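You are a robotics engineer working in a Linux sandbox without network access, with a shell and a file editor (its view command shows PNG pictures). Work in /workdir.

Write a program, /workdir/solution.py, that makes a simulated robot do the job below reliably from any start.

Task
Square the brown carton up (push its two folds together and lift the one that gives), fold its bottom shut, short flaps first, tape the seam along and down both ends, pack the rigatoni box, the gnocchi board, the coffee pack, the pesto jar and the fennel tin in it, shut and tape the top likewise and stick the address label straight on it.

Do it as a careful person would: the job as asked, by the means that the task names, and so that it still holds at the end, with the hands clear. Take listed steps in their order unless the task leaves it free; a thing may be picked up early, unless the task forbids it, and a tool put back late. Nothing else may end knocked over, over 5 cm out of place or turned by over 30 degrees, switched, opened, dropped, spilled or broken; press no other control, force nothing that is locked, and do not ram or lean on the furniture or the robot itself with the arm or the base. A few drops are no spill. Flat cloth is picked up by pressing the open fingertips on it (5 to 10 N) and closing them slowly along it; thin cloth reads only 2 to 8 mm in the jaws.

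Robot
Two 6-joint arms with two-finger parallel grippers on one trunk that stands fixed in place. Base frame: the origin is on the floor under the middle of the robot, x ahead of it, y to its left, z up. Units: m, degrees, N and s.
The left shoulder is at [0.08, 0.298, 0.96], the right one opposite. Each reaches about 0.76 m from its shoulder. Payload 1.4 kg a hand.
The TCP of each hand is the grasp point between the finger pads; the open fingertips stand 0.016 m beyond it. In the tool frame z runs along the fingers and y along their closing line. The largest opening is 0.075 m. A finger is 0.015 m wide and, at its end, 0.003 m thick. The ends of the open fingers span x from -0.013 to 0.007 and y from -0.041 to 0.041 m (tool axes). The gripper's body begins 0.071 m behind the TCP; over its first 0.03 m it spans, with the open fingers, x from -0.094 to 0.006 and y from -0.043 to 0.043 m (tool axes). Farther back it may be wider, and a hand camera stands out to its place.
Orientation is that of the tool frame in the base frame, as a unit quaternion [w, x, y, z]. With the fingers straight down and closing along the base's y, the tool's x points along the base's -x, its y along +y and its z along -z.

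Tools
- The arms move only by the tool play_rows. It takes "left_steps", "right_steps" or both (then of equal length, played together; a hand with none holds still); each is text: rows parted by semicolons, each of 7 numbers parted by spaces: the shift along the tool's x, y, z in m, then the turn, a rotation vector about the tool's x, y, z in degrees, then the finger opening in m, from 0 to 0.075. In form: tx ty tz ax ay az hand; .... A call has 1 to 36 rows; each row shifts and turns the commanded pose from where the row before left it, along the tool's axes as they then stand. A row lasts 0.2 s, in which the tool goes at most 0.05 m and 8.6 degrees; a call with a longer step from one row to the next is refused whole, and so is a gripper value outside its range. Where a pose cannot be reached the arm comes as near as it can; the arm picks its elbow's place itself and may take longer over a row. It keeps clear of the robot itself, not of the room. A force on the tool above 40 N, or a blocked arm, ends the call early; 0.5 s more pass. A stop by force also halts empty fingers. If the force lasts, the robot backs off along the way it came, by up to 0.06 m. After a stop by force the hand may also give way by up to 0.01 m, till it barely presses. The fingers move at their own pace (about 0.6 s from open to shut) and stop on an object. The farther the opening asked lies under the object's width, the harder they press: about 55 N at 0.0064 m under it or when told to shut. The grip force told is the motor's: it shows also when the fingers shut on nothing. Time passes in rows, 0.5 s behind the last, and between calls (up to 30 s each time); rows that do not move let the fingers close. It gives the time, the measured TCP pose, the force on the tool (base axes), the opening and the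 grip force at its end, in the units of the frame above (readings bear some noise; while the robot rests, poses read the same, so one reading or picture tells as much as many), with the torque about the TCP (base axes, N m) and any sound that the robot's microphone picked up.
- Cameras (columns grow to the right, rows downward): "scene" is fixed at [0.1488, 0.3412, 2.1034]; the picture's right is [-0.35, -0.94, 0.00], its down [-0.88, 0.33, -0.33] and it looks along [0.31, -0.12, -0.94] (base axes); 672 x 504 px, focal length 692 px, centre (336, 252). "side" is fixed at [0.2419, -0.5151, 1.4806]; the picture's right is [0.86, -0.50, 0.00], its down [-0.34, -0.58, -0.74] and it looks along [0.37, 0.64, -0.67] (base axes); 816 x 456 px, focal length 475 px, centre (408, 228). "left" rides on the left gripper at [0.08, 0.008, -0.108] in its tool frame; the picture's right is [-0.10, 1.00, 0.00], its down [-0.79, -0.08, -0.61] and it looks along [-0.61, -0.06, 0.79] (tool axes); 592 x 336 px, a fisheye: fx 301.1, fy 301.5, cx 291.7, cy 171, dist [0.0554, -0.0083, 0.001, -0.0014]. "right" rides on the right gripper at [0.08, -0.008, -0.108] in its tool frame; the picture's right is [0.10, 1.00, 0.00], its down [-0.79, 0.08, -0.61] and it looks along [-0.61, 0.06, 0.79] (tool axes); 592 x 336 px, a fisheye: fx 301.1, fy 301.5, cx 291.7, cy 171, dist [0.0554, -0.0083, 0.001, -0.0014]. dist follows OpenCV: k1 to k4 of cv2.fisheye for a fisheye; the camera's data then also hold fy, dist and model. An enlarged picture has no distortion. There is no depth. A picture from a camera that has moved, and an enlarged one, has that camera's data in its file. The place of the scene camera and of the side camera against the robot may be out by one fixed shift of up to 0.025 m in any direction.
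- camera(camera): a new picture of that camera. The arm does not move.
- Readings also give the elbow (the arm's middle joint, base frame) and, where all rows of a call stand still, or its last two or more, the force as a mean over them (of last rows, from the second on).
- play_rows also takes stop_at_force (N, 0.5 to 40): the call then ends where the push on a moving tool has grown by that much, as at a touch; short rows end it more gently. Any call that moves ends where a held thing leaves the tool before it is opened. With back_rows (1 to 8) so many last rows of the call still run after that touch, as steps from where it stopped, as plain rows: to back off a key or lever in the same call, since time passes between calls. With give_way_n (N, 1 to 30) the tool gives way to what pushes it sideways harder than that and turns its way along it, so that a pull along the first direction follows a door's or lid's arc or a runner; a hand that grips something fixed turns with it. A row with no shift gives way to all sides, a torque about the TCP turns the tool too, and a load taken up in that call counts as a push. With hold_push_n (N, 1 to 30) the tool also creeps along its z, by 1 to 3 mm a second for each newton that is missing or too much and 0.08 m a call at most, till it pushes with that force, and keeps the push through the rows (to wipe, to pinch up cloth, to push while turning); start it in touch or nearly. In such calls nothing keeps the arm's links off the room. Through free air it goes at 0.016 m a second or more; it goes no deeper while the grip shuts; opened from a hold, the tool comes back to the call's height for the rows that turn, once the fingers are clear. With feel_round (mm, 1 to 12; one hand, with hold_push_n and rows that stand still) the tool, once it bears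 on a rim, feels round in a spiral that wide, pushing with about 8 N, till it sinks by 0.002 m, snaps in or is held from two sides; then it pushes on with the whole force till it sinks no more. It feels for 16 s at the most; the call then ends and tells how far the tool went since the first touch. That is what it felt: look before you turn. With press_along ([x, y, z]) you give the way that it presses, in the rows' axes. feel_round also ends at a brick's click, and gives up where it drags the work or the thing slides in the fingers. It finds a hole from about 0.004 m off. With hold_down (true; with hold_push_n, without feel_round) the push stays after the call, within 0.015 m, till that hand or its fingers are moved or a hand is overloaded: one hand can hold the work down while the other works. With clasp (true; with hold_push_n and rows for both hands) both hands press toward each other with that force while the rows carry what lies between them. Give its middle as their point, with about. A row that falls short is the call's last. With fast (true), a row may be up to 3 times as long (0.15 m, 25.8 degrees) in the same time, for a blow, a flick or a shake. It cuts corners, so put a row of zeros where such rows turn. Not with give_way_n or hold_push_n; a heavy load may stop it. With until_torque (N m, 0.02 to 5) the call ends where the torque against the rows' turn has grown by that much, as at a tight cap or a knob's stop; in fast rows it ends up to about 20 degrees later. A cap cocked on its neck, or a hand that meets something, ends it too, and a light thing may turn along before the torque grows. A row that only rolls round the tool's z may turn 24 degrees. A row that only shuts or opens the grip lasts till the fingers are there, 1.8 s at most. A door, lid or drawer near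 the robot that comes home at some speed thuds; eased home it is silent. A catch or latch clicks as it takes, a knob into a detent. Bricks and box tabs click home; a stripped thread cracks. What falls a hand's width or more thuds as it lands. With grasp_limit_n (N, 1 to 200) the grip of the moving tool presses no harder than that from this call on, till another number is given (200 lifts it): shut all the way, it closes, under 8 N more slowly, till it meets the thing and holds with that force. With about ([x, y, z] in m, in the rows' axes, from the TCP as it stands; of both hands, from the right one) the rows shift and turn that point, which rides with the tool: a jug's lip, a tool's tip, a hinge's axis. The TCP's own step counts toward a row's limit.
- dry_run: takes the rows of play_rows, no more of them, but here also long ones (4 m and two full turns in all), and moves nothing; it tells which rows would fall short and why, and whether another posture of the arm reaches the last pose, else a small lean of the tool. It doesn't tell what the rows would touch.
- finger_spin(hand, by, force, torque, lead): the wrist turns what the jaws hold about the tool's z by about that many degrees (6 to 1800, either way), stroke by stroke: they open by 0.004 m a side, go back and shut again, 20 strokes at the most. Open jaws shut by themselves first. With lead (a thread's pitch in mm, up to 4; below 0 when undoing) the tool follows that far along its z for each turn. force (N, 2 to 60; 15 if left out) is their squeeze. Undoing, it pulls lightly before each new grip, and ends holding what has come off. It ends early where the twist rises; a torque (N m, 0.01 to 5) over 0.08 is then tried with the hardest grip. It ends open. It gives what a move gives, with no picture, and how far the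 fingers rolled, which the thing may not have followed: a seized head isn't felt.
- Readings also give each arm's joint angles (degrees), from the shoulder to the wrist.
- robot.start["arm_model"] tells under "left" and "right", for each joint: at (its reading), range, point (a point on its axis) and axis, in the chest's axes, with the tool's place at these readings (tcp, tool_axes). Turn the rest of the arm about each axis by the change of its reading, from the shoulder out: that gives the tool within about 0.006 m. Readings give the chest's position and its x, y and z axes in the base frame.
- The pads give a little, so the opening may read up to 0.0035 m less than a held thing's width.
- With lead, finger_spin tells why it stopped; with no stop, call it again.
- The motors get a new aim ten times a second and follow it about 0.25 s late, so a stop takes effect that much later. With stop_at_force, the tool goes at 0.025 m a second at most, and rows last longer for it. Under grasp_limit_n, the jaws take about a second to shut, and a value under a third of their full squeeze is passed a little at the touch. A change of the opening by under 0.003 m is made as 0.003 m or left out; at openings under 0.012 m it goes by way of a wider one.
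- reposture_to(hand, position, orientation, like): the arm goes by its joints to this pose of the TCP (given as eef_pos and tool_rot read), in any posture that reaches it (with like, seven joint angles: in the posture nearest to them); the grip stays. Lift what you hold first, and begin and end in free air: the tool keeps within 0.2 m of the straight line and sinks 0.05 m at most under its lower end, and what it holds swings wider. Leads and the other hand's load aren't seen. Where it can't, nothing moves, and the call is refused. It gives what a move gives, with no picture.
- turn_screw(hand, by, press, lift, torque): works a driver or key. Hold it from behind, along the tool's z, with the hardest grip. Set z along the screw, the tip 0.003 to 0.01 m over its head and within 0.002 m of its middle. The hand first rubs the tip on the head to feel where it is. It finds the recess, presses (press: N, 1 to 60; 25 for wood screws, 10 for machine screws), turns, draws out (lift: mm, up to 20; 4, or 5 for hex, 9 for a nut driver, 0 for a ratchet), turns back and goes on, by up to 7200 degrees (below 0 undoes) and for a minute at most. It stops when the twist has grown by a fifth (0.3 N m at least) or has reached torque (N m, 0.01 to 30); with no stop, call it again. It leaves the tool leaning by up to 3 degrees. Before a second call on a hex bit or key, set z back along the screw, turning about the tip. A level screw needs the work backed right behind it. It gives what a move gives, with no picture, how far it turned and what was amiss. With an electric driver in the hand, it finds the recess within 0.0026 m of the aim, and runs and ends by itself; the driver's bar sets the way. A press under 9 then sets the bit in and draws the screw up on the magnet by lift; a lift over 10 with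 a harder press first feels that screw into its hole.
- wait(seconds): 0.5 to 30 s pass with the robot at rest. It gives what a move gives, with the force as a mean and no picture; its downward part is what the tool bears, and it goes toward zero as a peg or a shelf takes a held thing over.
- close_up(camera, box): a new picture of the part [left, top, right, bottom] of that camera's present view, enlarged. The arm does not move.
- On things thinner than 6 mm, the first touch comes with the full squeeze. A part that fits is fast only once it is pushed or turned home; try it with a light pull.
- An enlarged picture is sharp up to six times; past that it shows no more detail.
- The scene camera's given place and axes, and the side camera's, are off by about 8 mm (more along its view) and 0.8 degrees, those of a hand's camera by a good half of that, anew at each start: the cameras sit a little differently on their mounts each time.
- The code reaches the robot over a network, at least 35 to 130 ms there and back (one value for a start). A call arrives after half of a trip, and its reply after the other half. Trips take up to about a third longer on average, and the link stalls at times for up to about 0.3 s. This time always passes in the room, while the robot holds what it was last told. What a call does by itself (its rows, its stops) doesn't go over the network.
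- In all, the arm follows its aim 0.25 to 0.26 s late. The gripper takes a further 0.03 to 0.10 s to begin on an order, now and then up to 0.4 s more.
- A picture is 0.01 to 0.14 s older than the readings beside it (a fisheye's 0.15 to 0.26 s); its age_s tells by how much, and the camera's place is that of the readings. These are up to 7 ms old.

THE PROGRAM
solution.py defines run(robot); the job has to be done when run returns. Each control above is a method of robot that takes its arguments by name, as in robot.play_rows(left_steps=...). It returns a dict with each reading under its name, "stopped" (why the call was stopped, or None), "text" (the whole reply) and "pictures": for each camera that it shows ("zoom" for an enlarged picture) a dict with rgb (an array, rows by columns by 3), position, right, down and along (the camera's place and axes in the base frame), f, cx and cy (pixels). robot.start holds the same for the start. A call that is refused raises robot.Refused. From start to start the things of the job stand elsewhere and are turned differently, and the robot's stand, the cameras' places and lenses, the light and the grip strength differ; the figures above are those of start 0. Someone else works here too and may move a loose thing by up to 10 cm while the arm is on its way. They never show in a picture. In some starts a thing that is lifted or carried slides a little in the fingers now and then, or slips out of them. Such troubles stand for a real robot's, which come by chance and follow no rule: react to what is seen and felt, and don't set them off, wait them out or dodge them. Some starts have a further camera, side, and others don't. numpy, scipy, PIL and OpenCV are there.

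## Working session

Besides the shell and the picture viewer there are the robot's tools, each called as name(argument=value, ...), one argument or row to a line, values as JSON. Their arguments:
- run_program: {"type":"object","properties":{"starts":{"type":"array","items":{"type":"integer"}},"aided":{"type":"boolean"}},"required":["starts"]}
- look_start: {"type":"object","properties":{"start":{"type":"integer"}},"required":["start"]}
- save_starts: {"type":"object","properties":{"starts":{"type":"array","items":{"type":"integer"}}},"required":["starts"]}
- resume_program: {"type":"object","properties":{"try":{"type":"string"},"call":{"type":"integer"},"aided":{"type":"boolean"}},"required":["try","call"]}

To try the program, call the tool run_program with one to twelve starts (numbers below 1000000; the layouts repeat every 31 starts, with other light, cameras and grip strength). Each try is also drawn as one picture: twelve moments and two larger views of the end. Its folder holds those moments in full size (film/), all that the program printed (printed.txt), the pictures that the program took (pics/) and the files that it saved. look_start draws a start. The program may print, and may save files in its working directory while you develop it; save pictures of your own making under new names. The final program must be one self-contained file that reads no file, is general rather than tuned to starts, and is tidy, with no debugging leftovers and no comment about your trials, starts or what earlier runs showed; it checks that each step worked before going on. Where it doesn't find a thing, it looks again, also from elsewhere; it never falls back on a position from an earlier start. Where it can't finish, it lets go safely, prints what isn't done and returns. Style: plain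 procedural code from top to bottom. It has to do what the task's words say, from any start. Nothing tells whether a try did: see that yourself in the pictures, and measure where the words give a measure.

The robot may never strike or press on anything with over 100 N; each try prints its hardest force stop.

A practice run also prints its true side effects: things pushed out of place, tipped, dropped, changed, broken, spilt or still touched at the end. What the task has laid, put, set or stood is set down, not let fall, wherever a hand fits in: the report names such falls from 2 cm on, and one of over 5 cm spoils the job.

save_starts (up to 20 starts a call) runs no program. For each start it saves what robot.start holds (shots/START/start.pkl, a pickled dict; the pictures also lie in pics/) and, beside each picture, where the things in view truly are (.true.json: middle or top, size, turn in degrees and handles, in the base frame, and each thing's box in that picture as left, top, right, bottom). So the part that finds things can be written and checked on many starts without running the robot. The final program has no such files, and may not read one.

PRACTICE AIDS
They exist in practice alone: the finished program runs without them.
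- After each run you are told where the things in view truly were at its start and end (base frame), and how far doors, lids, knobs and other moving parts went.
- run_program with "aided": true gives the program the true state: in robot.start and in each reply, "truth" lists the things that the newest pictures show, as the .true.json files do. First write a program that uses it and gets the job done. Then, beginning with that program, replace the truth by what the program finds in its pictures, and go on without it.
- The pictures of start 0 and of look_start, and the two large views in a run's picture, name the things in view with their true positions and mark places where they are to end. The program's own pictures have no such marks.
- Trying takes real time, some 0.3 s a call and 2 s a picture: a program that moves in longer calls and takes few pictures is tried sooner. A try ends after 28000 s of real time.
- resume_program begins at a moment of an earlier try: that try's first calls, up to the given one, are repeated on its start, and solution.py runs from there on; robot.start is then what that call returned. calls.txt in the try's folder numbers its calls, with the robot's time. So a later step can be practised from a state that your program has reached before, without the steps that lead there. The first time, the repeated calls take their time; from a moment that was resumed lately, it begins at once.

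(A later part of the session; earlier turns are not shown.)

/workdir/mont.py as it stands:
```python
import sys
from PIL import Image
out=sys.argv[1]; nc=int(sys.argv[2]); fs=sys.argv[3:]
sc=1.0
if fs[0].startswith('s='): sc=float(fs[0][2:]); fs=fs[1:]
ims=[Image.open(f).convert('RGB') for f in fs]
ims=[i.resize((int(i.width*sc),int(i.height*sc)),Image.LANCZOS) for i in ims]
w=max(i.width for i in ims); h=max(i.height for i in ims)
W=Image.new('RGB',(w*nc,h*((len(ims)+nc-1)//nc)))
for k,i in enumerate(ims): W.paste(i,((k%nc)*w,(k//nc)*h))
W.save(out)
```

```bash
cd /workdir; cat pack.py; cat dev.py
```

```text
Grasp = namedtuple("Grasp", "tilt offset twist lean", defaults=(0.0, 0.0, 0.0))


def is_long(name):
    return len(GOODS[name].size) > 1


def grasp_height(name, grasp):
    """How high above the foot of one of the goods the TCP goes."""
    return max(0.6 * GOODS[name].height, 0.016 * cos(grasp.tilt) + 0.0075 * abs(sin(grasp.tilt)) + 0.04 * abs(sin(grasp.lean)))


def round_good(name, at, grasp, back=0.0):
    """The open hand round one of the goods, or drawn back from there. The fingers are tilted toward its yaw."""
    R = rz(at.yaw + grasp.twist) @ rx(grasp.lean) @ ry(-grasp.tilt) @ DOWN
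    return Way(vec(*at.p[:2], TABLE + grasp_height(name, grasp)) + grasp.offset * rz(at.yaw) @ X - back * R @ Z, R, 0.075)


def packing_grasp(name):
    return Grasp(0, 0.02) if is_long(name) else Grasp(35)


def fetching_grasps(name):
    """Grasps for the left hand, each with a cost for how awkward it is."""
    length, low = GOODS[name].size[0], GOODS[name].height < 0.02
    tilts = (-30, -15, 0, 15, 30, 40, 44 if low else 50)
    if not is_long(name):
        return [(0.1 * abs(tilt - 20), Grasp(tilt)) for tilt in tilts] + [(6, Grasp(50, -0.01))]
    return [(0.1 * abs(tilt - 10) + 10 * abs(part) + 0.2 * abs(twist) + 0.25 * abs(lean), Grasp(tilt, part * length, twist, lean))
            for tilt in tilts for part in (0, -0.2, 0.2, -0.36) for twist in (0, 10, -10, 20, -20)
            for lean in ((0, 8, -8) if low else (0, 10, -10, 20, -20))]


def hindrance(hand, name, at, grasp):
    blocks = [*S.around, *room_blocks()[2:], *loose_blocks(name)]
    return strain([{hand: round_good(name, at, grasp, back)} for back in (0, 0.07)], blocks)


def best_grasp(hand, name, at, grasps):
    """Gives what hinders the best grasp, the thing with the yaw along which it is taken, and that grasp."""
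    outward = bearing(at.p - vec(0.06, 0.3 * SIDE[hand], 0))
    yaws = (at.yaw, at.yaw + 180) if is_long(name) else outward + np.arange(-120, 121, 20)
    at, grasp = cheapest([(cost + 0.02 * abs(wrap(yaw - outward)), (at._replace(yaw=yaw), grasp)) for yaw in yaws for cost, grasp in grasps],
                         lambda choice: 2 * hindrance(hand, name, *choice))[1]
    return hindrance(hand, name, at, grasp), at, grasp


def handover_spot(box, name, at, grasp):
    """A free place beside the carton where the left hand can set the thing down and the right hand can take it."""
    def extra(spot):
        cost = hindrance("left", name, spot, grasp) + 1000 * max(0, 0.01 + GOODS[name].size[0] / 2 - gaps(spot.p, S.around + loose_blocks(name)))
        return cost if cost > 5 else cost + sum(best_grasp("right", name, spot._replace(p=spot.p + slip), [(0, packing_grasp(name))])[0]
                                                for slip in (vec(0.008, 0.008, 0), vec(0, -0.008, 0)))

    spots = [Find(vec(x, box.c[1] + HALF_LONG + y, at.p[2]), yaw, 0) for x in np.arange(max(0.3, S.edge + 0.065), 0.55, 0.025)
             for y in np.arange(0.09, 0.22, 0.02) for yaw in range(-160, 121, 20)]
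    return cheapest([(20 * np.linalg.norm(spot.p - vec(0.38, 0.05, at.p[2])) + 0.02 * abs(spot.yaw + 20), spot) for spot in spots], extra)[1]


def in_slot(box, name, far, level, up=0.0, grip=None):
    """The right hand with one of the goods in the carton: long ones on the right, round ones on the left, in two rows."""
    grasp, lean = packing_grasp(name), 20 * far
    height = CARD + level + grasp_height(name, grasp) * cos(lean) + 0.026 * sin(lean)
    return Way(on(box, 0.037 if far else -0.021, -0.006 if is_long(name) else 0.066, height - WALL + up),
               box.F @ ry(-lean) @ tool(90, grasp.tilt), grip)


def packing(box):
    return [{"right": in_slot(box, name, far, 0, up)} for name in ("coffee pack", "pesto jar") for far in (0, 1) for up in (0, 0.22)]


def packing_spot():
    return free_spot(standing((0.43, -0.17), 0, lower=SHUT), lambda at: packing(at) + holding(at))


def next_slot(name):
    """Whether it goes into the far row, and on what level. The board shares a row with one of the other long things."""
    before = [other for other in S.packed if is_long(other) == is_long(name)]
    if len(before) == 2 or before == ["gnocchi board"]:
        return len(before) == 1, 0 if before[0] == "gnocchi board" and len(before) == 2 else GOODS[before[-1]].height
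    return not before, 0


def find_goods(names):
    """Looks for the goods on the table: with the scene camera, also with the arms turned aside, then with the left hand's."""
    def allowed(P):
        return on_table(P) & (gaps(P, S.around) > 0.01)

    known, missing = dict(S.goods), list(names)
    for turn in (0, 55, None):
        if turn is not None:
            go_to_rest(turn)
            pic = snap("scene")
        for name in list(missing):
            if turn is None:
                pic = look_at("left", known[name].p if name in known else vec(0.45, 0.25, TABLE), 0.36, (-60, -30, 0), S.around)
            for near, half in [(known[name].p, 0.12)] * (name in known) + [((0.48, 0.12), (0.29, 0.43))]:
                found = find_good(pic, name, near, half, allowed=allowed)
                if found.score > 1.3:
                    S.goods[name] = found
                    missing.remove(name)
                    break
        if not missing:
            break
    widen_bounds()
    log('goods', *[v for v in [versus(n, S.goods[n], 1) for n in names if n not in missing] if v], *missing)
    return [name for name in names if name not in missing]


def take_good(hand, name, at, grasp):
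    """Goes to one of the goods, makes sure that it still lies there, and grips it."""
    over = round_good(name, at, grasp, 0.07)
    travel({hand: raised(over, max(0.03, (1.0 if hand == "right" else 0.92) - over.p[2]))})
    play({hand: [over]}, rest=1)
    seen = find_good(snap(hand), name, at.p, 0.03)
    log(hand[0], name[:3], '%.1f/%.0f' % (seen.score, 1000 * np.linalg.norm(seen.p - at.p)))
    if (seen.score < 0.8 or np.linalg.norm(seen.p - at.p) > 0.014) and np.linalg.norm(at.p - S.doubted) > 0.005:
        S.doubted = at.p
        raise Stopped("the %s is not where it was seen" % name)
    play({hand: [round_good(name, at, grasp)]}, step=0.012, rest=1)
    if pose(hand)[0][2] > S.cmd[hand].p[2] + 0.01:
        raise Stopped("the fingers did not get round the " + name)
    play({hand: [S.cmd[hand]._replace(grip=0)]}, rest=1, grasp_limit_n=18)
    if width(hand) < 0.03:
        raise Stopped("the %s is not in the jaws" % name)
    S.load[hand], S.sources[hand] = (1.0, ZERO), S.cmd[hand]


def let_go(hand, opening):
    unload(hand)
    play({hand: [S.cmd[hand]._replace(grip=opening)]}, rest=2, grasp_limit_n=200)


def hand_over(box, name, at, grasp):
    """The left hand brings one of the goods to where the right hand can take it."""
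    level = grasp._replace(twist=0, lean=0)
    spot = handover_spot(box, name, at, level)
    take_good("left", name, at, grasp)
    start, end = S.cmd["left"], round_good(name, spot, level)._replace(grip=0)
    play({"left": [raised(start, 0.03)]}, step=0.015)
    blocks, path = loose_blocks(name), swing_path("left", raised(end, 0.03))
    if blocks and any(leeway("left", way, blocks) < 0.01 or gaps(way.p * vec(1, 1, 0) + TABLE * Z, blocks) < 0.11 for way in path[:-1]):
        path = [raised(way, 0.05) for way in [S.cmd["left"], *path]]
    play({"left": path + [raised(end, 0.015)]}, step=0.025, swing=6)
    play({"left": [raised(end, -0.003)]}, step=0.008, rest=1)
    S.goods[name] = spot
    let_go("left", 0.075)
    play({"left": [drawn_back(S.cmd["left"], 0.05), raised(drawn_back(S.cmd["left"], 0.06), 0.12)]})


def hooking(name, at, pulled=0.0, up=0.0):
    """The shut left fingers, leaning over the far edge of one of the goods."""
    outward = bearing(at.p - vec(0.06, 0.3, 0))
    across = rz(at.yaw) @ Y * np.sign(cos(at.yaw + 90 - outward))
    along = -rz(at.yaw) @ X * np.sign(cos(at.yaw - outward))
    edge = at.p + 0.026 * across + 0.015 * along if is_long(name) else at.p + 0.026 * rz(outward) @ X
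    return tip(edge + (0.014 - pulled) * rz(outward) @ X + (up - 0.003) * Z, tool(outward, 50), 0)


def draw_nearer(name):
    at = S.goods[name]
    travel({"left": hooking(name, at, 0.05, 0.12)})
    play({"left": [hooking(name, at, 0, 0.03)]})
    play({"left": [hooking(name, at), hooking(name, at, 0.08)]}, step=0.01)
    peek('hooked', c=at.p, half=0.2)
    play({"left": [hooking(name, at, 0.07, 0.02), hooking(name, at, 0.1, 0.15)]})
    S.goods[name] = at._replace(p=at.p - 0.06 * unit((at.p - vec(0.06, 0.3, 0)) * vec(1, 1, 0)))


def stow(box, name, at, grasp):
    """The right hand takes one of the goods and sets it down in the carton."""
    take_good("right", name, at, grasp)
    far, level = next_slot(name)
    start, high = S.cmd["right"], box.c[2] + FLAP + 0.055
    end = in_slot(box, name, far, level)
    play({"right": [raised(start, 0.02)]}, step=0.012)
    play({"right": [raised(start, high - start.p[2])]})
    play({"right": swing_path("right", raised(end, high - end.p[2]))}, step=0.025, swing=6, rest=1)
    play({"right": [raised(end, 0.03)]}, step=0.018)
    play({"right": [raised(end, -0.002)]}, step=0.008, rest=1)
    log('in', ((pose("right")[0] - end.p) * 1000).round(0))
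    if pose("right")[0][2] > end.p[2] + 0.02:
        raise Stopped("the %s did not get down into the carton" % name)
    S.packed.append(name)
    del S.goods[name]
    let_go("right", GOODS[name].size[-1] + 0.012)
    play({"right": [raised(end, 0.05), raised(end, high - end.p[2])]}, step=0.02)


def lies_inside(box, name):
    pic = snap("scene", box.c, 0.2)
    return max(find_good(pic, name, box.c, (0.07, 0.1), TABLE + level).score for level in (CARD, 0.04)) > 1.1


def pack_goods(box):
    """Packs the goods, the nearest first. Each move begins with a new look."""
    errands = dict.fromkeys(GOODS, 0)
    while len(S.packed) < len(GOODS):
        names = [name for name in GOODS if name not in S.packed]
        seen = find_goods(names)
        go_to_rest()
        for name in names:
            if errands[name] and name not in seen and lies_inside(box, name):
                S.packed.append(name)
                del S.goods[name]
        if len(S.packed) == len(GOODS):
            break
        seen = need([name for name in seen if errands[name] < 8], "not packed: " + ", ".join(names))
        again = fit_carton([snap("scene", middle_of(box), 0.25)], box)
        if again.support < 0.4 or np.linalg.norm(again.box.c - box.c) > 0.007 or abs(heading(again.box.F) - heading(box.F)) > 2.5:
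            box = locate(box).box
            box = bring_carton(box, packing_spot())
            go_to_rest()
        board_waits = not any(map(is_long, S.packed)) and not errands["gnocchi board"]
        seen.sort(key=lambda name: np.linalg.norm(S.goods[name].p - vec(0.06, 0.3, 0)) + 0.3 * (name == "gnocchi board" and board_waits))
        plans = {name: best_grasp("right", name, S.goods[name], [(0, packing_grasp(name))]) for name in seen}
        name = next((name for name in seen if plans[name][0] < 3 and not (name == "gnocchi board" and board_waits)), None)
        if name:
            tried(stow, box, name, *plans[name][1:])
        else:
            plans = {name: best_grasp("left", name, S.goods[name], fetching_grasps(name)) for name in seen}
            name = min(seen, key=lambda name: max(3, plans[name][0]))
            log('plan', name[:3], '%.0f' % plans[name][0]) if plans[name][0] > 1 else None
            if plans[name][0] > 6 and errands[name] < 3 and strain([{"left": hooking(name, S.goods[name])}]) < 25:
                tried(draw_nearer, name)
            else:
                tried(hand_over, box, name, *plans[name][1:])
        errands[name] += 1
    return locate(box).box


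def at_label(at, dip, back=0.0, up=0.0, grip=0.03):
    """The right hand, lying flat, with the near end of the label between its fingertips."""
    return tip(at.p - (0.045 + back) * rz(at.yaw) @ X + up * Z, tool(at.yaw, 90 - dip, 90), grip)


def label_place(box):
    return Find(on(box, 0.043, 0, CARD), heading(box.F) + 90, 0)


def on_label(box, along, up=0.0, newtons=0.0, across=0.0, grip=0.0):
    return tip(on(box, 0.043 + across, along, CARD + 0.004 + up), box.F @ tool(0, 42), grip, -newtons * Z)


def fetching_label():
    dip = next((dip for dip in range(5, 40, 5) if to_spare("right", at_label(S.label, dip, 0.03)) > 2), 40)
    return [at_label(S.label, dip + 20, 0.07, 0.1), at_label(S.label, dip + 5, 0.04), at_label(S.label, dip),
            at_label(S.label, dip + 5, 0.03, 0.012, None), at_label(S.label, dip + 15, 0.08, 0.1, None)]


def labelling(box):
    return [{"right": at_label(label_place(box), 18, 0, 0.009, 0)}, {"right": at_label(label_place(box), 22, 0.04, 0.02, 0)},
            {"left": on_label(box, 0.04)}, {"left": on_label(box, -0.05)}, *holding(box)]


def in_the_way(box):
    """How many millimetres of room the shut carton takes from the hand that fetches the label."""
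    shut = [block(box.c, heading(box.F), 2 * HALF_WIDE, 2 * HALF_LONG, box.c[2])]
    return 1000 * max(0, 0.025 - min(leeway("right", way, shut) for way in fetching_label()))


def look_for_label():
    """Finds the label on its feeder: roughly with the scene camera, then with the right hand's."""
    go_to_rest()
    found = find_label(snap("scene"), (0.65, -0.3), (0.22, 0.22), LABEL_LEVEL)
    near = found.p if found.score > 1.2 else S.label.p if S.label else vec(S.edge + 0.45, -0.27, LABEL_LEVEL)
    for shift in (0, 0.1, -0.1):
        found = find_label(look_at("right", near + shift * Y, 0.27, (-30, 0, 30), S.around), near + shift * Y, 0.12, LABEL_LEVEL)
        log('label', versus('address label', found))
        if found.score > 1.3:
            return found
    raise Unfinished("the label was not found")


def take_label():
    high, before, there, off, away = fetching_label()
    travel({"right": high})
    play({"right": [before]}, step=0.02, rest=1)
    play({"right": [there]}, step=0.008, rest=1)
    play({"right": [there._replace(grip=0)]}, rest=3, grasp_limit_n=200)
    log('label w', width("right"))
    peek('pinch', c=S.label.p, half=0.2)
    if width("right") > 0.002:
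        play({"right": [there, before]}, step=0.012)
        raise Stopped("the jaws have caught the label's feeder")
    play({"right": [off, away]}, step=0.01, rest=1)
    left = find_label(snap("scene", S.label.p, 0.15), S.label.p, 0.01, LABEL_LEVEL)
    log('left %.2f' % left.score)
    peek('taken', c=S.label.p, half=0.25)
    if left.score > 1.5:
        raise Stopped("the label is still on its feeder")


def stick_label(box):
    """Lays the label's far end on the flap, lowers the rest, and presses it on with the left hand."""
    at = label_place(box)
    play({"right": swing_path("right", at_label(at, 18, -0.02, 0.11, None)), "left": swing_path("left", on_label(box, 0.12, 0.1))}, step=0.02, swing=5, rest=2)
    peek('label0', c=at.p, half=0.2)
    play({"right": [at_label(at, 18, 0.102 * (cos(slope) - 1), 0.102 * sin(slope), None) for slope in (42, 32, 22, 12, 5)]}, step=0.008, rest=1)
    peek('label1', c=at.p, half=0.2)
    play({"left": [on_label(box, 0.035, 0.03), on_label(box, 0.035, 0.01)]})
    play({"left": [on_label(box, 0.035), on_label(box, 0.035, 0, 8)]}, step=0.008, rest=1)
    play({"left": [on_label(box, 0.005, 0, 8)]}, step=0.01)
    peek('label2', c=at.p, half=0.2)
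    play({"right": [at_label(at, 18, 0, 0.011, 0.008), at_label(at, 20, 0.03, 0.012, 0.008)]}, step=0.006, rest=1)
    peek('label3', c=at.p, half=0.2)
    play({"right": [at_label(at, 35, 0.1, 0.08, 0.008)]})
    play({"left": [on_label(box, -0.05, 0, 8), on_label(box, -0.05, 0.015)]}, step=0.01)
    for across in (0.026, -0.026):
        play({"left": [on_label(box, 0, 0.015, 0, across, 0.075), on_label(box, 0, 0, 0, across, 0.075),
                       on_label(box, 0, 0, 12, across, 0.075), on_label(box, 0, 0.015, 0, across, 0.075)]}, step=0.012)
    play({"left": [on_label(box, 0, 0.12, grip=0.075)]})


def put_label_on(box):
    for _ in range(3):
        S.label = look_for_label()
        box = bring_carton(locate(box).box, free_spot(standing((0.48, -0.02), -48, SHUT, SHUT), labelling, (0, -6, 6), in_the_way))
        mark('label')
        if tried(take_label):
            tried(stick_label, box)
            break
    go_to_rest()
    at = label_place(box)
    found = find_label(snap("scene", at.p, 0.15), at.p, 0.05, at.p[2])
    log('stuck %.2f' % found.score, ((found.p - at.p) @ box.F * 1000).round(0), '%.1f' % wrap(found.yaw - at.yaw))
    inspect(box, 'end')
    need(found.score > 1.2 and abs(wrap(2 * (found.yaw - at.yaw))) < 20, "the label is not seen straight on the carton")


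def run(robot):
    begin(robot)
    steps = [("squaring the carton up", square_up), ("standing it bottom up", stand_on_flaps), ("folding the bottom", fold_flaps),
             ("taping the bottom", tape_seam), ("turning it over", turn_upright), ("packing", pack_goods),
             ("folding the top", fold_flaps), ("taping the top", tape_seam), ("sticking the label on", put_label_on)]
    try:
        box = study_carton()
        survey(box)
        while steps:
            S.box = box
            mark('s%d' % (9 - len(steps)))
            box = steps[0][1](box)
            del steps[0]
    except (Unfinished, Stopped, robot.Refused) as why:
        print("Not done (%s): %s." % (why, ", ".join(name for name, _ in steps)))
        log(*[f.name for f in traceback.extract_tb(why.__traceback__)][1:5])
        with suppress(robot.Refused):
            back_off()
    with suppress(Stopped, robot.Refused):
        go_to_rest()

import time, pickle, base64, zlib, traceback
from PIL import Image
np.set_printoptions(precision=3, suppress=True, linewidth=200)
NC=[0]; TRUTH={}; WARNED={}; PEEK=[()]; NP=[0]; PICS0={}
def log(*a):
    with open('log.txt','a') as f: print(*a,file=f)
def print(*a,file=None,_p=print):
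    if file is None: log('PRINT',NC[0],*a); _p(*a)
    else: _p(*a,file=file)
def force(hand): return vec(*S.last.get(hand+'_mean force', S.last[hand+'_ft_force']))
_call=call
def call(tool,**args):
    t=time.time()
    r=_call(tool,**args); NC[0]+=1
    with open('trace.txt','a') as f:
        s='%d %s t=%s real=%.1f '%(NC[0],tool,S.last['time_s'],time.time()-t)+str({k:v for k,v in args.items() if not k.endswith('_steps')})
        for h in SIDE:
            if h+'_steps' in args:
                p,R=pose(h); s+='\n    %s cmd %s err %s rot %s ff %s F %s w %.4f q %s'%(h[0],contact(h,S.cmd[h]).round(3),((contact(h)-contact(h,S.cmd[h]))*1000).round(0),turn_of(R@S.cmd[h][1].T).round(0),S.cmd[h].push.round(0),force(h).round(0),width(h),S.last[h+'_joint angles'])
        extra=[l for l in r['text'].split('\n') if l and not l.startswith(('left_','right_','chest','time_s','right joints allow','left joints allow','stops so far','head pan'))]
        if tool not in('camera','close_up') and (extra or r['stopped']):
            s+='\n    !! %s %s'%(r['stopped'],extra)
            if r['stopped'] or any(not e.startswith('heard: rip') for e in extra): log('!!',NC[0],(r['stopped'] or ' | '.join(extra))[:110])
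        print(s,file=f)
    if 'truth' in r: TRUTH.update({t['name']:dict(t,call=NC[0]) for t in r['truth']})
    return r
def plain(v):
    if isinstance(v,tuple) and hasattr(v,'_fields'): return ('NT',type(v).__name__,tuple(v))
    if isinstance(v,dict): return {k:(np.zeros(x.shape[:2]+(0,),np.uint8) if k in('rgb','red') else plain(x)) for k,x in v.items()}
    return v
def unplain(v):
    if isinstance(v,tuple) and len(v)==3 and isinstance(v[0],str) and v[0]=='NT': return globals()[v[1]](*v[2])
    if isinstance(v,dict): return {k:unplain(x) for k,x in v.items()}
    return v
def snapshot():
    if not PICS0: PICS0.update(plain(S.robot.start['pictures']))
    return NC[0],{k:plain(v) for k,v in S.__dict__.items() if k not in('robot','last')},PICS0,TRUTH
_play=play
def play(*a,**k):
    try: _play(*a,**k)
    except Stopped:
        peek('STOP',1); raise
    with open('states.pkl','ab') as f: pickle.dump(snapshot(),f)
def save(pic,name):
    Image.fromarray(np.ascontiguousarray(pic['rgb'])).save(name+'.png')
    pickle.dump({k:v for k,v in pic.items() if k!='rgb'},open(name+'.pkl','wb'))
def shot(name,cam,P=None,half=0.2):
    snapshot(); cam=cam if cam in PICS0 else 'scene'; full=PICS0[cam]
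    if P is None or cam in SIDE: p=call('camera',camera=cam)['pictures'][cam]
    else:
        H,W=full['rgb'].shape[:2]; u,v=np.clip(project(full,P),20,(W-20,H-20)); r=half*full['f']/np.linalg.norm(P-full['position'])
        p=call('close_up',camera=cam,box=[int(max(0,u-r)),int(max(0,v-r*H/W)),int(min(W,u+r)),int(min(H,v+r*H/W))])['pictures']['zoom']
    save(p,name); return p
def mark(name):
    pickle.dump(snapshot(),open('mark_%s.pkl'%name,'wb')); log('<%s %d %.0fs>'%(name,NC[0],S.last['time_s']))
def restore(robot):
    n,d,p,t=pickle.loads(zlib.decompress(base64.b64decode(RESUME[min(RESUME,key=lambda t:abs(t-robot.start.get('time_s',0)))])))
    NC[0]=n; S.snapped=False; S.__dict__.update(unplain(d)); PICS0.update(p); TRUTH.update(t); S.robot=robot
    S.last=robot.start
    if 'left_eef_pos' not in S.last: call('wait',seconds=0.5)
def truly(name):
    t=TRUTH.get(name); return t and t['call']>NC[0]-3 and Find(gauge(t['centre']),t['yaw']+bearing(S.gauge[0]@X),t['tilt'])
def versus(name,at,odd=0):
    t=truly(name)
    if odd and at.score>1.42 and (not t or np.linalg.norm((at.p-t.p)[:2])<0.008): return ''
    return '%s %.2f'%(name[:3],at.score)+(' e%s %.0f'%(((at.p-t.p)[:2]*1000).round(0),wrap(2*(at.yaw-t.yaw))/2) if t else '')
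def inspect(box,tag):
    if tag=='end': watch(box)
    shot(tag+'_l','left'); shot(tag+'_r','right'); shot(tag+'_s','scene',box.c,0.18)
def angles():
    return ' '.join('%s=%.0f'%(''.join(w[0] for w in n.split()[2:]),t['now']) for n,t in sorted(TRUTH.items()) if 'now' in t and t['call']>NC[0]-4 and (abs(t['now'])>1.5) and not n.endswith(('left wall','back wall')))
_eased=eased
def eased(hand,p,R,spare=3.0):
    p1,R1=_eased(hand,p,R,spare); d=np.linalg.norm(turn_of(R1@R.T)); e=np.linalg.norm(p1+R1@S.point[hand]-p-R@S.point[hand])*1000
    if d+e>8 and d+e>WARNED.get((hand,NC[0]),(0,))[0]: WARNED[hand,NC[0]]=(d+e,'%s %s %s %.0fdeg %.0fmm'%([f.name for f in traceback.extract_stack() if f.name not in('play','command','eased','travel','swing_path','guide','<genexpr>','<dictcomp>')][-1],p.round(2),solve_arm(hand,p,R)[0].round(0),d,e))
    return p1,R1
def peek(n,always=0,c=None,half=0.36):
    NP[0]+=1
    if always or PEEK[0] is None or n in PEEK[0]:
        shot('p%03d_%s'%(NC[0],n),'side',getattr(S,'focus',vec(0.42,-0.07,0.86)) if c is None else c,half); log('%d:%s'%(NC[0],n),*([angles()] if always else []))
def gauge(p):
    G,a,b=S.gauge; return b+G@(vec(*p)-a)
_study_carton=study_carton
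def study_carton():
    snapshot(); TRUTH.update({t['name']:dict(t,call=0) for t in S.robot.start.get('truth',[])})
    box=_study_carton(); S.gauge=(np.eye(3),ZERO,ZERO)
    if 'brown carton' in TRUTH:
        c=TRUTH['brown carton']; F=rz(c['yaw']+90); S.gauge=(rz(heading(box.F))@F.T,vec(*c['centre'][:2],0)-0.085*F@Y,middle_of(box)*vec(1,1,0))
    log('cal',(S.gauge[2]-S.gauge[1])*1000,'%.1f'%bearing(S.gauge[0]@X),[S.errors[h][:6].round(1) for h in SIDE]); return box
_carton_pictures=carton_pictures; KEPT=[None]
def carton_pictures(box):
    KEPT[0]=_carton_pictures(box); return KEPT[0]
def packed(pic): return dict({k:v for k,v in pic.items() if k not in('raw','red')},rgb=cv2.imencode('.png',np.clip(np.where(pic['rgb']>0,np.maximum(pic['rgb'],2),0),0,255).astype(np.uint8))[1])
_locate=locate
def locate(*guesses):
    box=guesses[0]; s=''; tm=None; r=None
    try: r=_locate(*guesses)
    finally: pickle.dump(([packed(p) for p in KEPT[0]],[tuple(b) for b in guesses],dict(TRUTH),S.gauge,NC[0]),open('loc_%03d.pkl'%NC[0],'wb'))
    m=middle_of(r.box); S.focus=m; k=[all(np.all(a==b) for a,b in zip(g[2:],r.box[2:])) and is_lying(g)==is_lying(r.box) for g in guesses].index(True)
    s='%.0f,%.0f/%.0f'%(*m[:2]*100,heading(r.box.F))+(' g%d'%k if k else '')+' s%.2f'%r.support
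    if np.linalg.norm((r.box.c-box.c)[:2])>0.012: s+=' off %s'%((r.box.c-box.c)[:2]*1000).round(0)
    if abs(r.shape[0]-90)>6: s+=' a%.0f'%r.shape[0]
    if 0<r.box.upper[1]<90: s+=' %s'%r.shape[1:3].round(0)
    new={k:t for k,t in TRUTH.items() if t['call']>NC[0]-4}
    for p,q in (('brown carton','brown carton back wall'),('brown carton left wall','brown carton right wall')):
        if p in new and q in new: tm=gauge((vec(*new[p]['centre'])+new[q]['centre'])/2)
    if tm is not None and np.linalg.norm((m-tm)[:2])>0.004: s+=' ERR %s'%((m-tm)*1000).round(0)
    a=[w for w in angles().split() if not any(lo<=float(w.split('=')[1])<=hi for lo,hi in ((-4,4),(50,55),(85,93)))]
    log('L%d'%NC[0],s,*a); return r
EASY=dict(unclasp=26,clasp=26,take_good=27,stow=27)
def report():
    W={}
    for k,v in WARNED.items(): W[k[0],v[1].split()[0]]=max(W.get((k[0],v[1].split()[0]),(0,)),(v[0],k[1],v[1]))
    for k,v in W.items():
        if k[1]!='watch' and v[0]>EASY.get(k[1],14): log('EASED',k[0],*v[1:])
    WARNED.clear()
whole=run
def run(robot):
    try: main(robot)
    except (Stopped,Unfinished) as e: log('FAIL',type(e).__name__,str(e)[:60],[f.name for f in traceback.extract_tb(e.__traceback__)][2:5])
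    except Exception: log(traceback.format_exc()[-700:])
    report(); log('END',NC[0],S.last['time_s'])
```

```bash
cd /workdir; for s in 22 28 3; do echo "== $s"; cat runs/060_start$s/log.txt | grep -av '^cal' | sed 's/  */ /g; s/\. / /g; s/\.\]/]/g; s/\[ /[/g' | cut -c1-150 | paste -sd'|' | sed 's/|/; /g'; done; ls runs/060_start28 | head -80 | paste -sd' '
```

```text
== 22
gun 1.47 1.46; <s0 50 61s>; L61 43,-1/20 g1 s0.94 a22 rw=22; L73 44,-5/20 s0.91; <s1 73 123s>; 78:hang; L85 42,-4/-0 s0.85; <s2 85 145s>; L125 42,-5/-4 s0.80 [54 52]; <s3 125 220s>; L136 42,-12/52 s0.88 [52 54]; <turn0 136 241s>; gun 1.49 0.88; gun 1.69 1.49; handle 1.31 [-5 -3] -1.0; edge 9; up 2 17; up 8 50; sunk 6; 164:half; far wall -7; 177:down; !! 178 heard: snap; cut 52 -5; L191 42,-12/51 s0.87; <s4 194 359s>; L205 44,-8/-0 s0.86; 210:hang; L217 44,-8/-0 s0.82; 222:hang; L229 43,-17/0 s0.72; <s5 229 421s>; goods; l pes 1.7/7; goods; r pes 1.6/5; in [-1 -2 -4]; goods; l fen 1.6/2; goods; r fen 1.7/3; in [1 -1 -2]; goods; l cof 0.9/43; PRINT 296 Stopped: the coffee pack is not where it was seen; goods; l cof 1.7/2; goods; r cof 1.3/4; in [0 1 -2]; goods; l gno 1.6/2; goods; r gno 1.4/2; in [1 0 -1]; goods; l rig 1.6/1; goods; r rig 1.3/3; in [1 -1 7]; L392 43,-17/0 s0.70; <s6 392 730s>; L403 42,-6/2 s0.85; L443 43,-6/-2 s0.73 [54 53]; <s7 443 823s>; L454 45,-11/49 s0.71 [53 55]; <turn1 454 843s>; gun 1.23 0.34; gun 1.71 1.12; handle 1.37 [0 -1] -2.0; edge 9; up 2 42; sunk 11; 480:half; far wall -5; 493:down; !! 494 heard: snap, rip, snap; cut 52 -6; L507 45,-11/49 s0.89; <s8 510 959s>; label add 1.64 e[-0 -6] 89; L518 45,-11/50 s0.86; !! 524 right hand out of reach, approached as far as the arm can: row 6 (row 6: the arm would meet the robot's body; ; 525:STOP btf=90 ftf=90 lbf=90 ltf=90 rtf=90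 rw=90; PRINT 525 Stopped: out of reach; !! 530 right hand out of reach, approached as far as the arm can: row 1 (row 1: the arm would meet the robot's body; ; 531:STOP bbf=90 btf=90 fbf=90 ftf=90 ltf=90 rtf=90 rw=90; L537 45,6/-53 s0.72 off [-7 171]; <label 537 1010s>; !! 539 the right forearm leant on something, up to 13 N; !! 540 the right forearm leant on something, up to 14 N; label w 0.0; 542:pinch; left 0.49; 545:taken; 547:label0; 549:label1; 553:label2; 555:label3; stuck 1.95 [-1 -21 0] -0.7; EASED right 56 break_creases [0.51 -0.23 0.95] [1 66 14 103 63 -20] 19deg 0mm; EASED right 68 swing_walls [0.49 -0.21 0.99] [1 61 14 104 57 -22] 20deg 0mm; EASED left 527 back_off [0.57 0.22 1 ] [-4 65 14 108 36 -78] 23deg 0mm; EASED right 537 take_label [0.62 -0.11 0.93] [30 41 89 7 144 133] 18deg 0mm; END 567 1065.5
== 28
gun 1.43 0.80; gun 1.61 1.49; <s0 52 73s>; L63 39,-1/25 s0.78 off [-12 26] a2; L74 39,-1/26 s0.67 a22 rw=23; L86 41,-4/26 s0.70; <s1 86 159s>; L97 43,-5/1 s0.84; 102:hang; L109 41,-4/1 s0.87; <s2 109 200s>; L149 42,-5/-1 s0.79 [53 53]; <s3 149 278s>; L160 42,-12/51 s0.79 [57 53]; <turn0 160 299s>; gun 1.45 0.74; gun 1.58 1.37; handle 1.37 [-3 1] -1.0; edge 5; up 2 -3; up 8 -2; up 14 8; up 20 46; sunk -5; 190:half; far wall -10; 203:down; !! 204 heard: snap; cut 52 -9; L217 42,-12/50 s0.85; <s4 220 424s>; L231 44,-8/-1 s0.82; 236:hang; L243 43,-8/-1 s0.72; 248:hang; L255 42,-17/-1 s0.70; <s5 255 489s>; goods; l fen 0.9/6; goods; r fen 1.3/7; in [-1 -1 -1]; goods; l pes 1.7/4; goods; r pes 1.6/7; in [-1 -1 -2]; goods; l cof 1.7/1; goods; r cof 1.2/4; in [-2 1 3]; goods; l gno 1.5/2; goods; r gno 1.3/5; PRINT 359 Stopped: the fingers did not get round the gnocchi board; goods; r gno 1.4/5; in [0 -1 -0]; goods; l rig 1.6/3; goods; r rig 1.2/13; in [0 -1 -2];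 L409 42,-17/-1 s0.70; <s6 409 802s>; L420 42,-6/1 s0.84; L461 42,-6/-0 s0.80 [55 54]; <s7 461 899s>; L472 45,-11/48 s0.74 [57 54]; <turn1 472 921s>; gun 1.48 0.51; gun 1.60 1.25; handle 1.46 [2 -1] -3.0; !! 489 heard: snap, rip; edge 8; up 2 -0; up 8 33; sunk 3; 499:half; far wall -8; 512:down; !! 513 heard: snap; cut 52 -9; L526 45,-11/48 s0.85; <s8 529 1041s>; label add 1.18 e[29 7] -89; label add 1.47 e[20 -0] 90; L539 45,-11/48 s0.88; L550 47,-1/-48 s0.79; <label 550 1081s>; label w 0.0002; 555:pinch; left 0.37; 558:taken; 560:label0; 562:label1; 566:label2; 568:label3; stuck 1.41 [-11 -64 0] -4.5; EASED right 58 break_creases [0.51 -0.24 0.94] [1 67 14 105 65 -30] 21deg 0mm; EASED right 361 back_off [0.36 0.08 1.03] [57 55 14 109 90 -102] 25deg 0mm; EASED right 362 go_to_rest [0.35 0.07 1.03] [57 55 14 112 91 -101] 28deg 0mm; END 580 1138.8
== 3
gun 1.42 1.59; <s0 50 63s>; L61 47,-9/-10 s0.73 a21 rw=20; L73 47,-9/-11 s0.69; <s1 73 122s>; 78:hang; L85 41,-4/1 s0.64; <s2 85 144s>; L125 42,-4/-1 s0.77 [55 54]; <s3 125 220s>; L136 42,-12/51 s0.58 [56 54]; <turn0 136 242s>; gun 1.42 1.54; gun 1.67 1.37; handle 1.17 [-1 -0] 0.0; edge 7; up 2 -4; up 8 -4; up 14 -3; up 20 41; !! 161 heard: snap, rip; sunk -10; 165:half; far wall -8; 178:down; !! 179 heard: snap; cut 52 -7; L191 42,-12/51 s0.59; <s4 194 364s>; L205 44,-8/0 s0.85; 210:hang; L217 40,-8/-6 s0.51 off [-42 5]; 222:hang; L229 43,-17/1 s0.54; <s5 229 434s>; goods; l rig 1.3/8; goods rig 1.37 e[1 4] -2; r rig 1.4/9; in [3 2 -0]; goods; l cof 1.6/13; goods; r cof 1.3/10; in [3 1 -1]; goods; l gno 1.4/7; goods; r gno 1.3/16; PRINT 314 Stopped: the gnocchi board is not where it was seen; goods; r gno 1.3/23; in [3 0 -1]; goods; l pes 1.7/11; goods; r pes 1.7/4; !! 360 stopped in row 4 (right hand): the held thing left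 the tool; the commanded pose is now the measured one; 361:STOP bbf=90 fbf=90 lbf=90; PRINT 361 Stopped: stopped in row 4 (right hand): the held thing left the tool; the commanded pose is now the measured one; goods pesto jar; l fen 0.7/14; PRINT 377 Stopped: the fennel tin is not where it was seen; goods pesto jar; l fen 0.7/16; goods pesto jar; r fen 1.4/14; in [2 5 1]; goods pesto jar; PRINT 428 Not done (not packed: pesto jar): packing, folding the top, taping the top, sticking the label on.; pack_goods need; EASED right 149 lay_tape [0.69 -0.44 1.07] [-25 62 14 71 47 27] 17deg 0mm; EASED left 274 hand_over [0.4 0.07 0.94] [32 67 14 111 88 11] 27deg 0mm; EASED left 275 go_to_rest [0.39 0.08 0.94] [31 68 14 113 87 11] 29deg 0mm; EASED right 316 back_off [0.38 0.08 1.03] [56 56 14 109 92 -101] 25deg 0mm; EASED right 317 go_to_rest [0.37 0.07 1.03] [55 56 14 110 90 -105] 26deg 0mm; END 429 822.5
calls.txt end_l.pkl end_l.png end_r.pkl end_r.png end_s.pkl end_s.png film film.png loc_063.pkl loc_074.pkl loc_086.pkl loc_097.pkl loc_109.pkl loc_149.pkl loc_160.pkl loc_217.pkl loc_231.pkl loc_243.pkl loc_255.pkl loc_409.pkl loc_420.pkl loc_461.pkl loc_472.pkl loc_526.pkl loc_539.pkl loc_550.pkl log.txt mark_label.pkl mark_s0.pkl mark_s1.pkl mark_s2.pkl mark_s3.pkl mark_s4.pkl mark_s5.pkl mark_s6.pkl mark_s7.pkl mark_s8.pkl mark_turn0.pkl mark_turn1.pkl p101_hang.pkl p101_hang.png p189_half.pkl p189_half.png p202_down.pkl p202_down.png p235_hang.pkl p235_hang.png p247_hang.pkl p247_hang.png p498_half.pkl p498_half.png p511_down.pkl p511_down.png p554_pinch.pkl p554_pinch.png p557_taken.pkl p557_taken.png p559_label0.pkl p559_label0.png p561_label1.pkl p561_label1.png p565_label2.pkl p565_label2.png p567_label3.pkl p567_label3.png pics printed.txt solution.py states.pkl tape0_l.pkl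 tape0_l.png tape0_r.pkl tape0_r.png tape0_s.pkl tape0_s.png tape1_l.pkl tape1_l.png tape1_r.pkl tape1_r.png
```

```bash
cd /workdir; export OMP_NUM_THREADS=1; d=runs/060_start28; python3 mont.py v/m.png 3 s=0.75 $d/p554_pinch.png $d/p557_taken.png $d/p559_label0.png $d/p561_label1.png $d/p565_label2.png $d/p567_label3.png $d/end_s.png $d/end_l.png $d/end_r.png; d=runs/060_start22; ls $d/*.png | paste -sd' '
```

```text
runs/060_start22/end_l.png runs/060_start22/end_r.png runs/060_start22/end_s.png runs/060_start22/film.png runs/060_start22/p077_hang.png runs/060_start22/p163_half.png runs/060_start22/p176_down.png runs/060_start22/p209_hang.png runs/060_start22/p221_hang.png runs/060_start22/p479_half.png runs/060_start22/p492_down.png runs/060_start22/p524_STOP.png runs/060_start22/p530_STOP.png runs/060_start22/p541_pinch.png runs/060_start22/p544_taken.png runs/060_start22/p546_label0.png runs/060_start22/p548_label1.png runs/060_start22/p552_label2.png runs/060_start22/p554_label3.png runs/060_start22/tape0_l.png runs/060_start22/tape0_r.png runs/060_start22/tape0_s.png runs/060_start22/tape1_l.png runs/060_start22/tape1_r.png runs/060_start22/tape1_s.png
```

View /workdir/v/m.png

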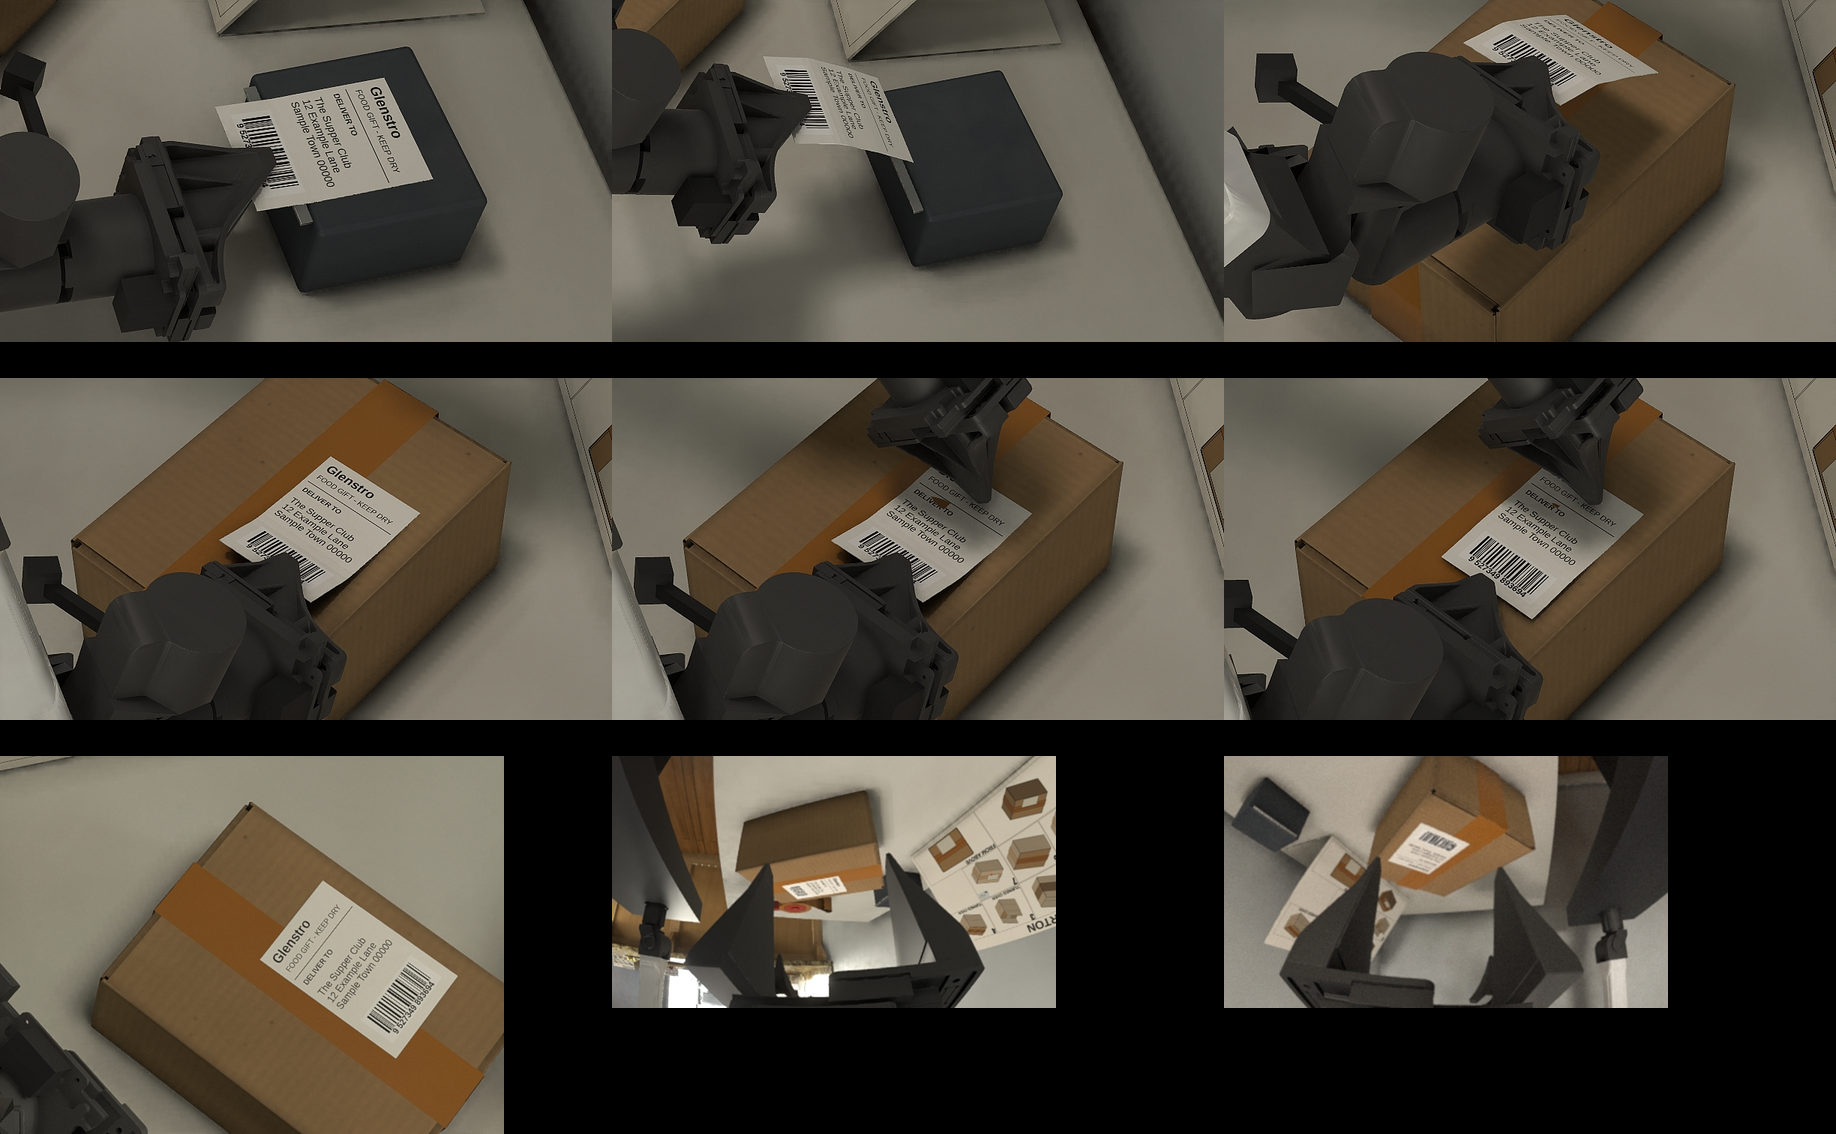

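```bash
cd /workdir; export OMP_NUM_THREADS=1; d=runs/060_start22; e=runs/060_start28; python3 mont.py v/m.png 3 s=0.9 $d/tape0_l.png $d/tape0_r.png $d/tape0_s.png $d/tape1_l.png $d/tape1_r.png $d/end_s.png $e/tape1_l.png $e/tape1_r.png $e/tape1_s.png
```

```text
(no output)
```

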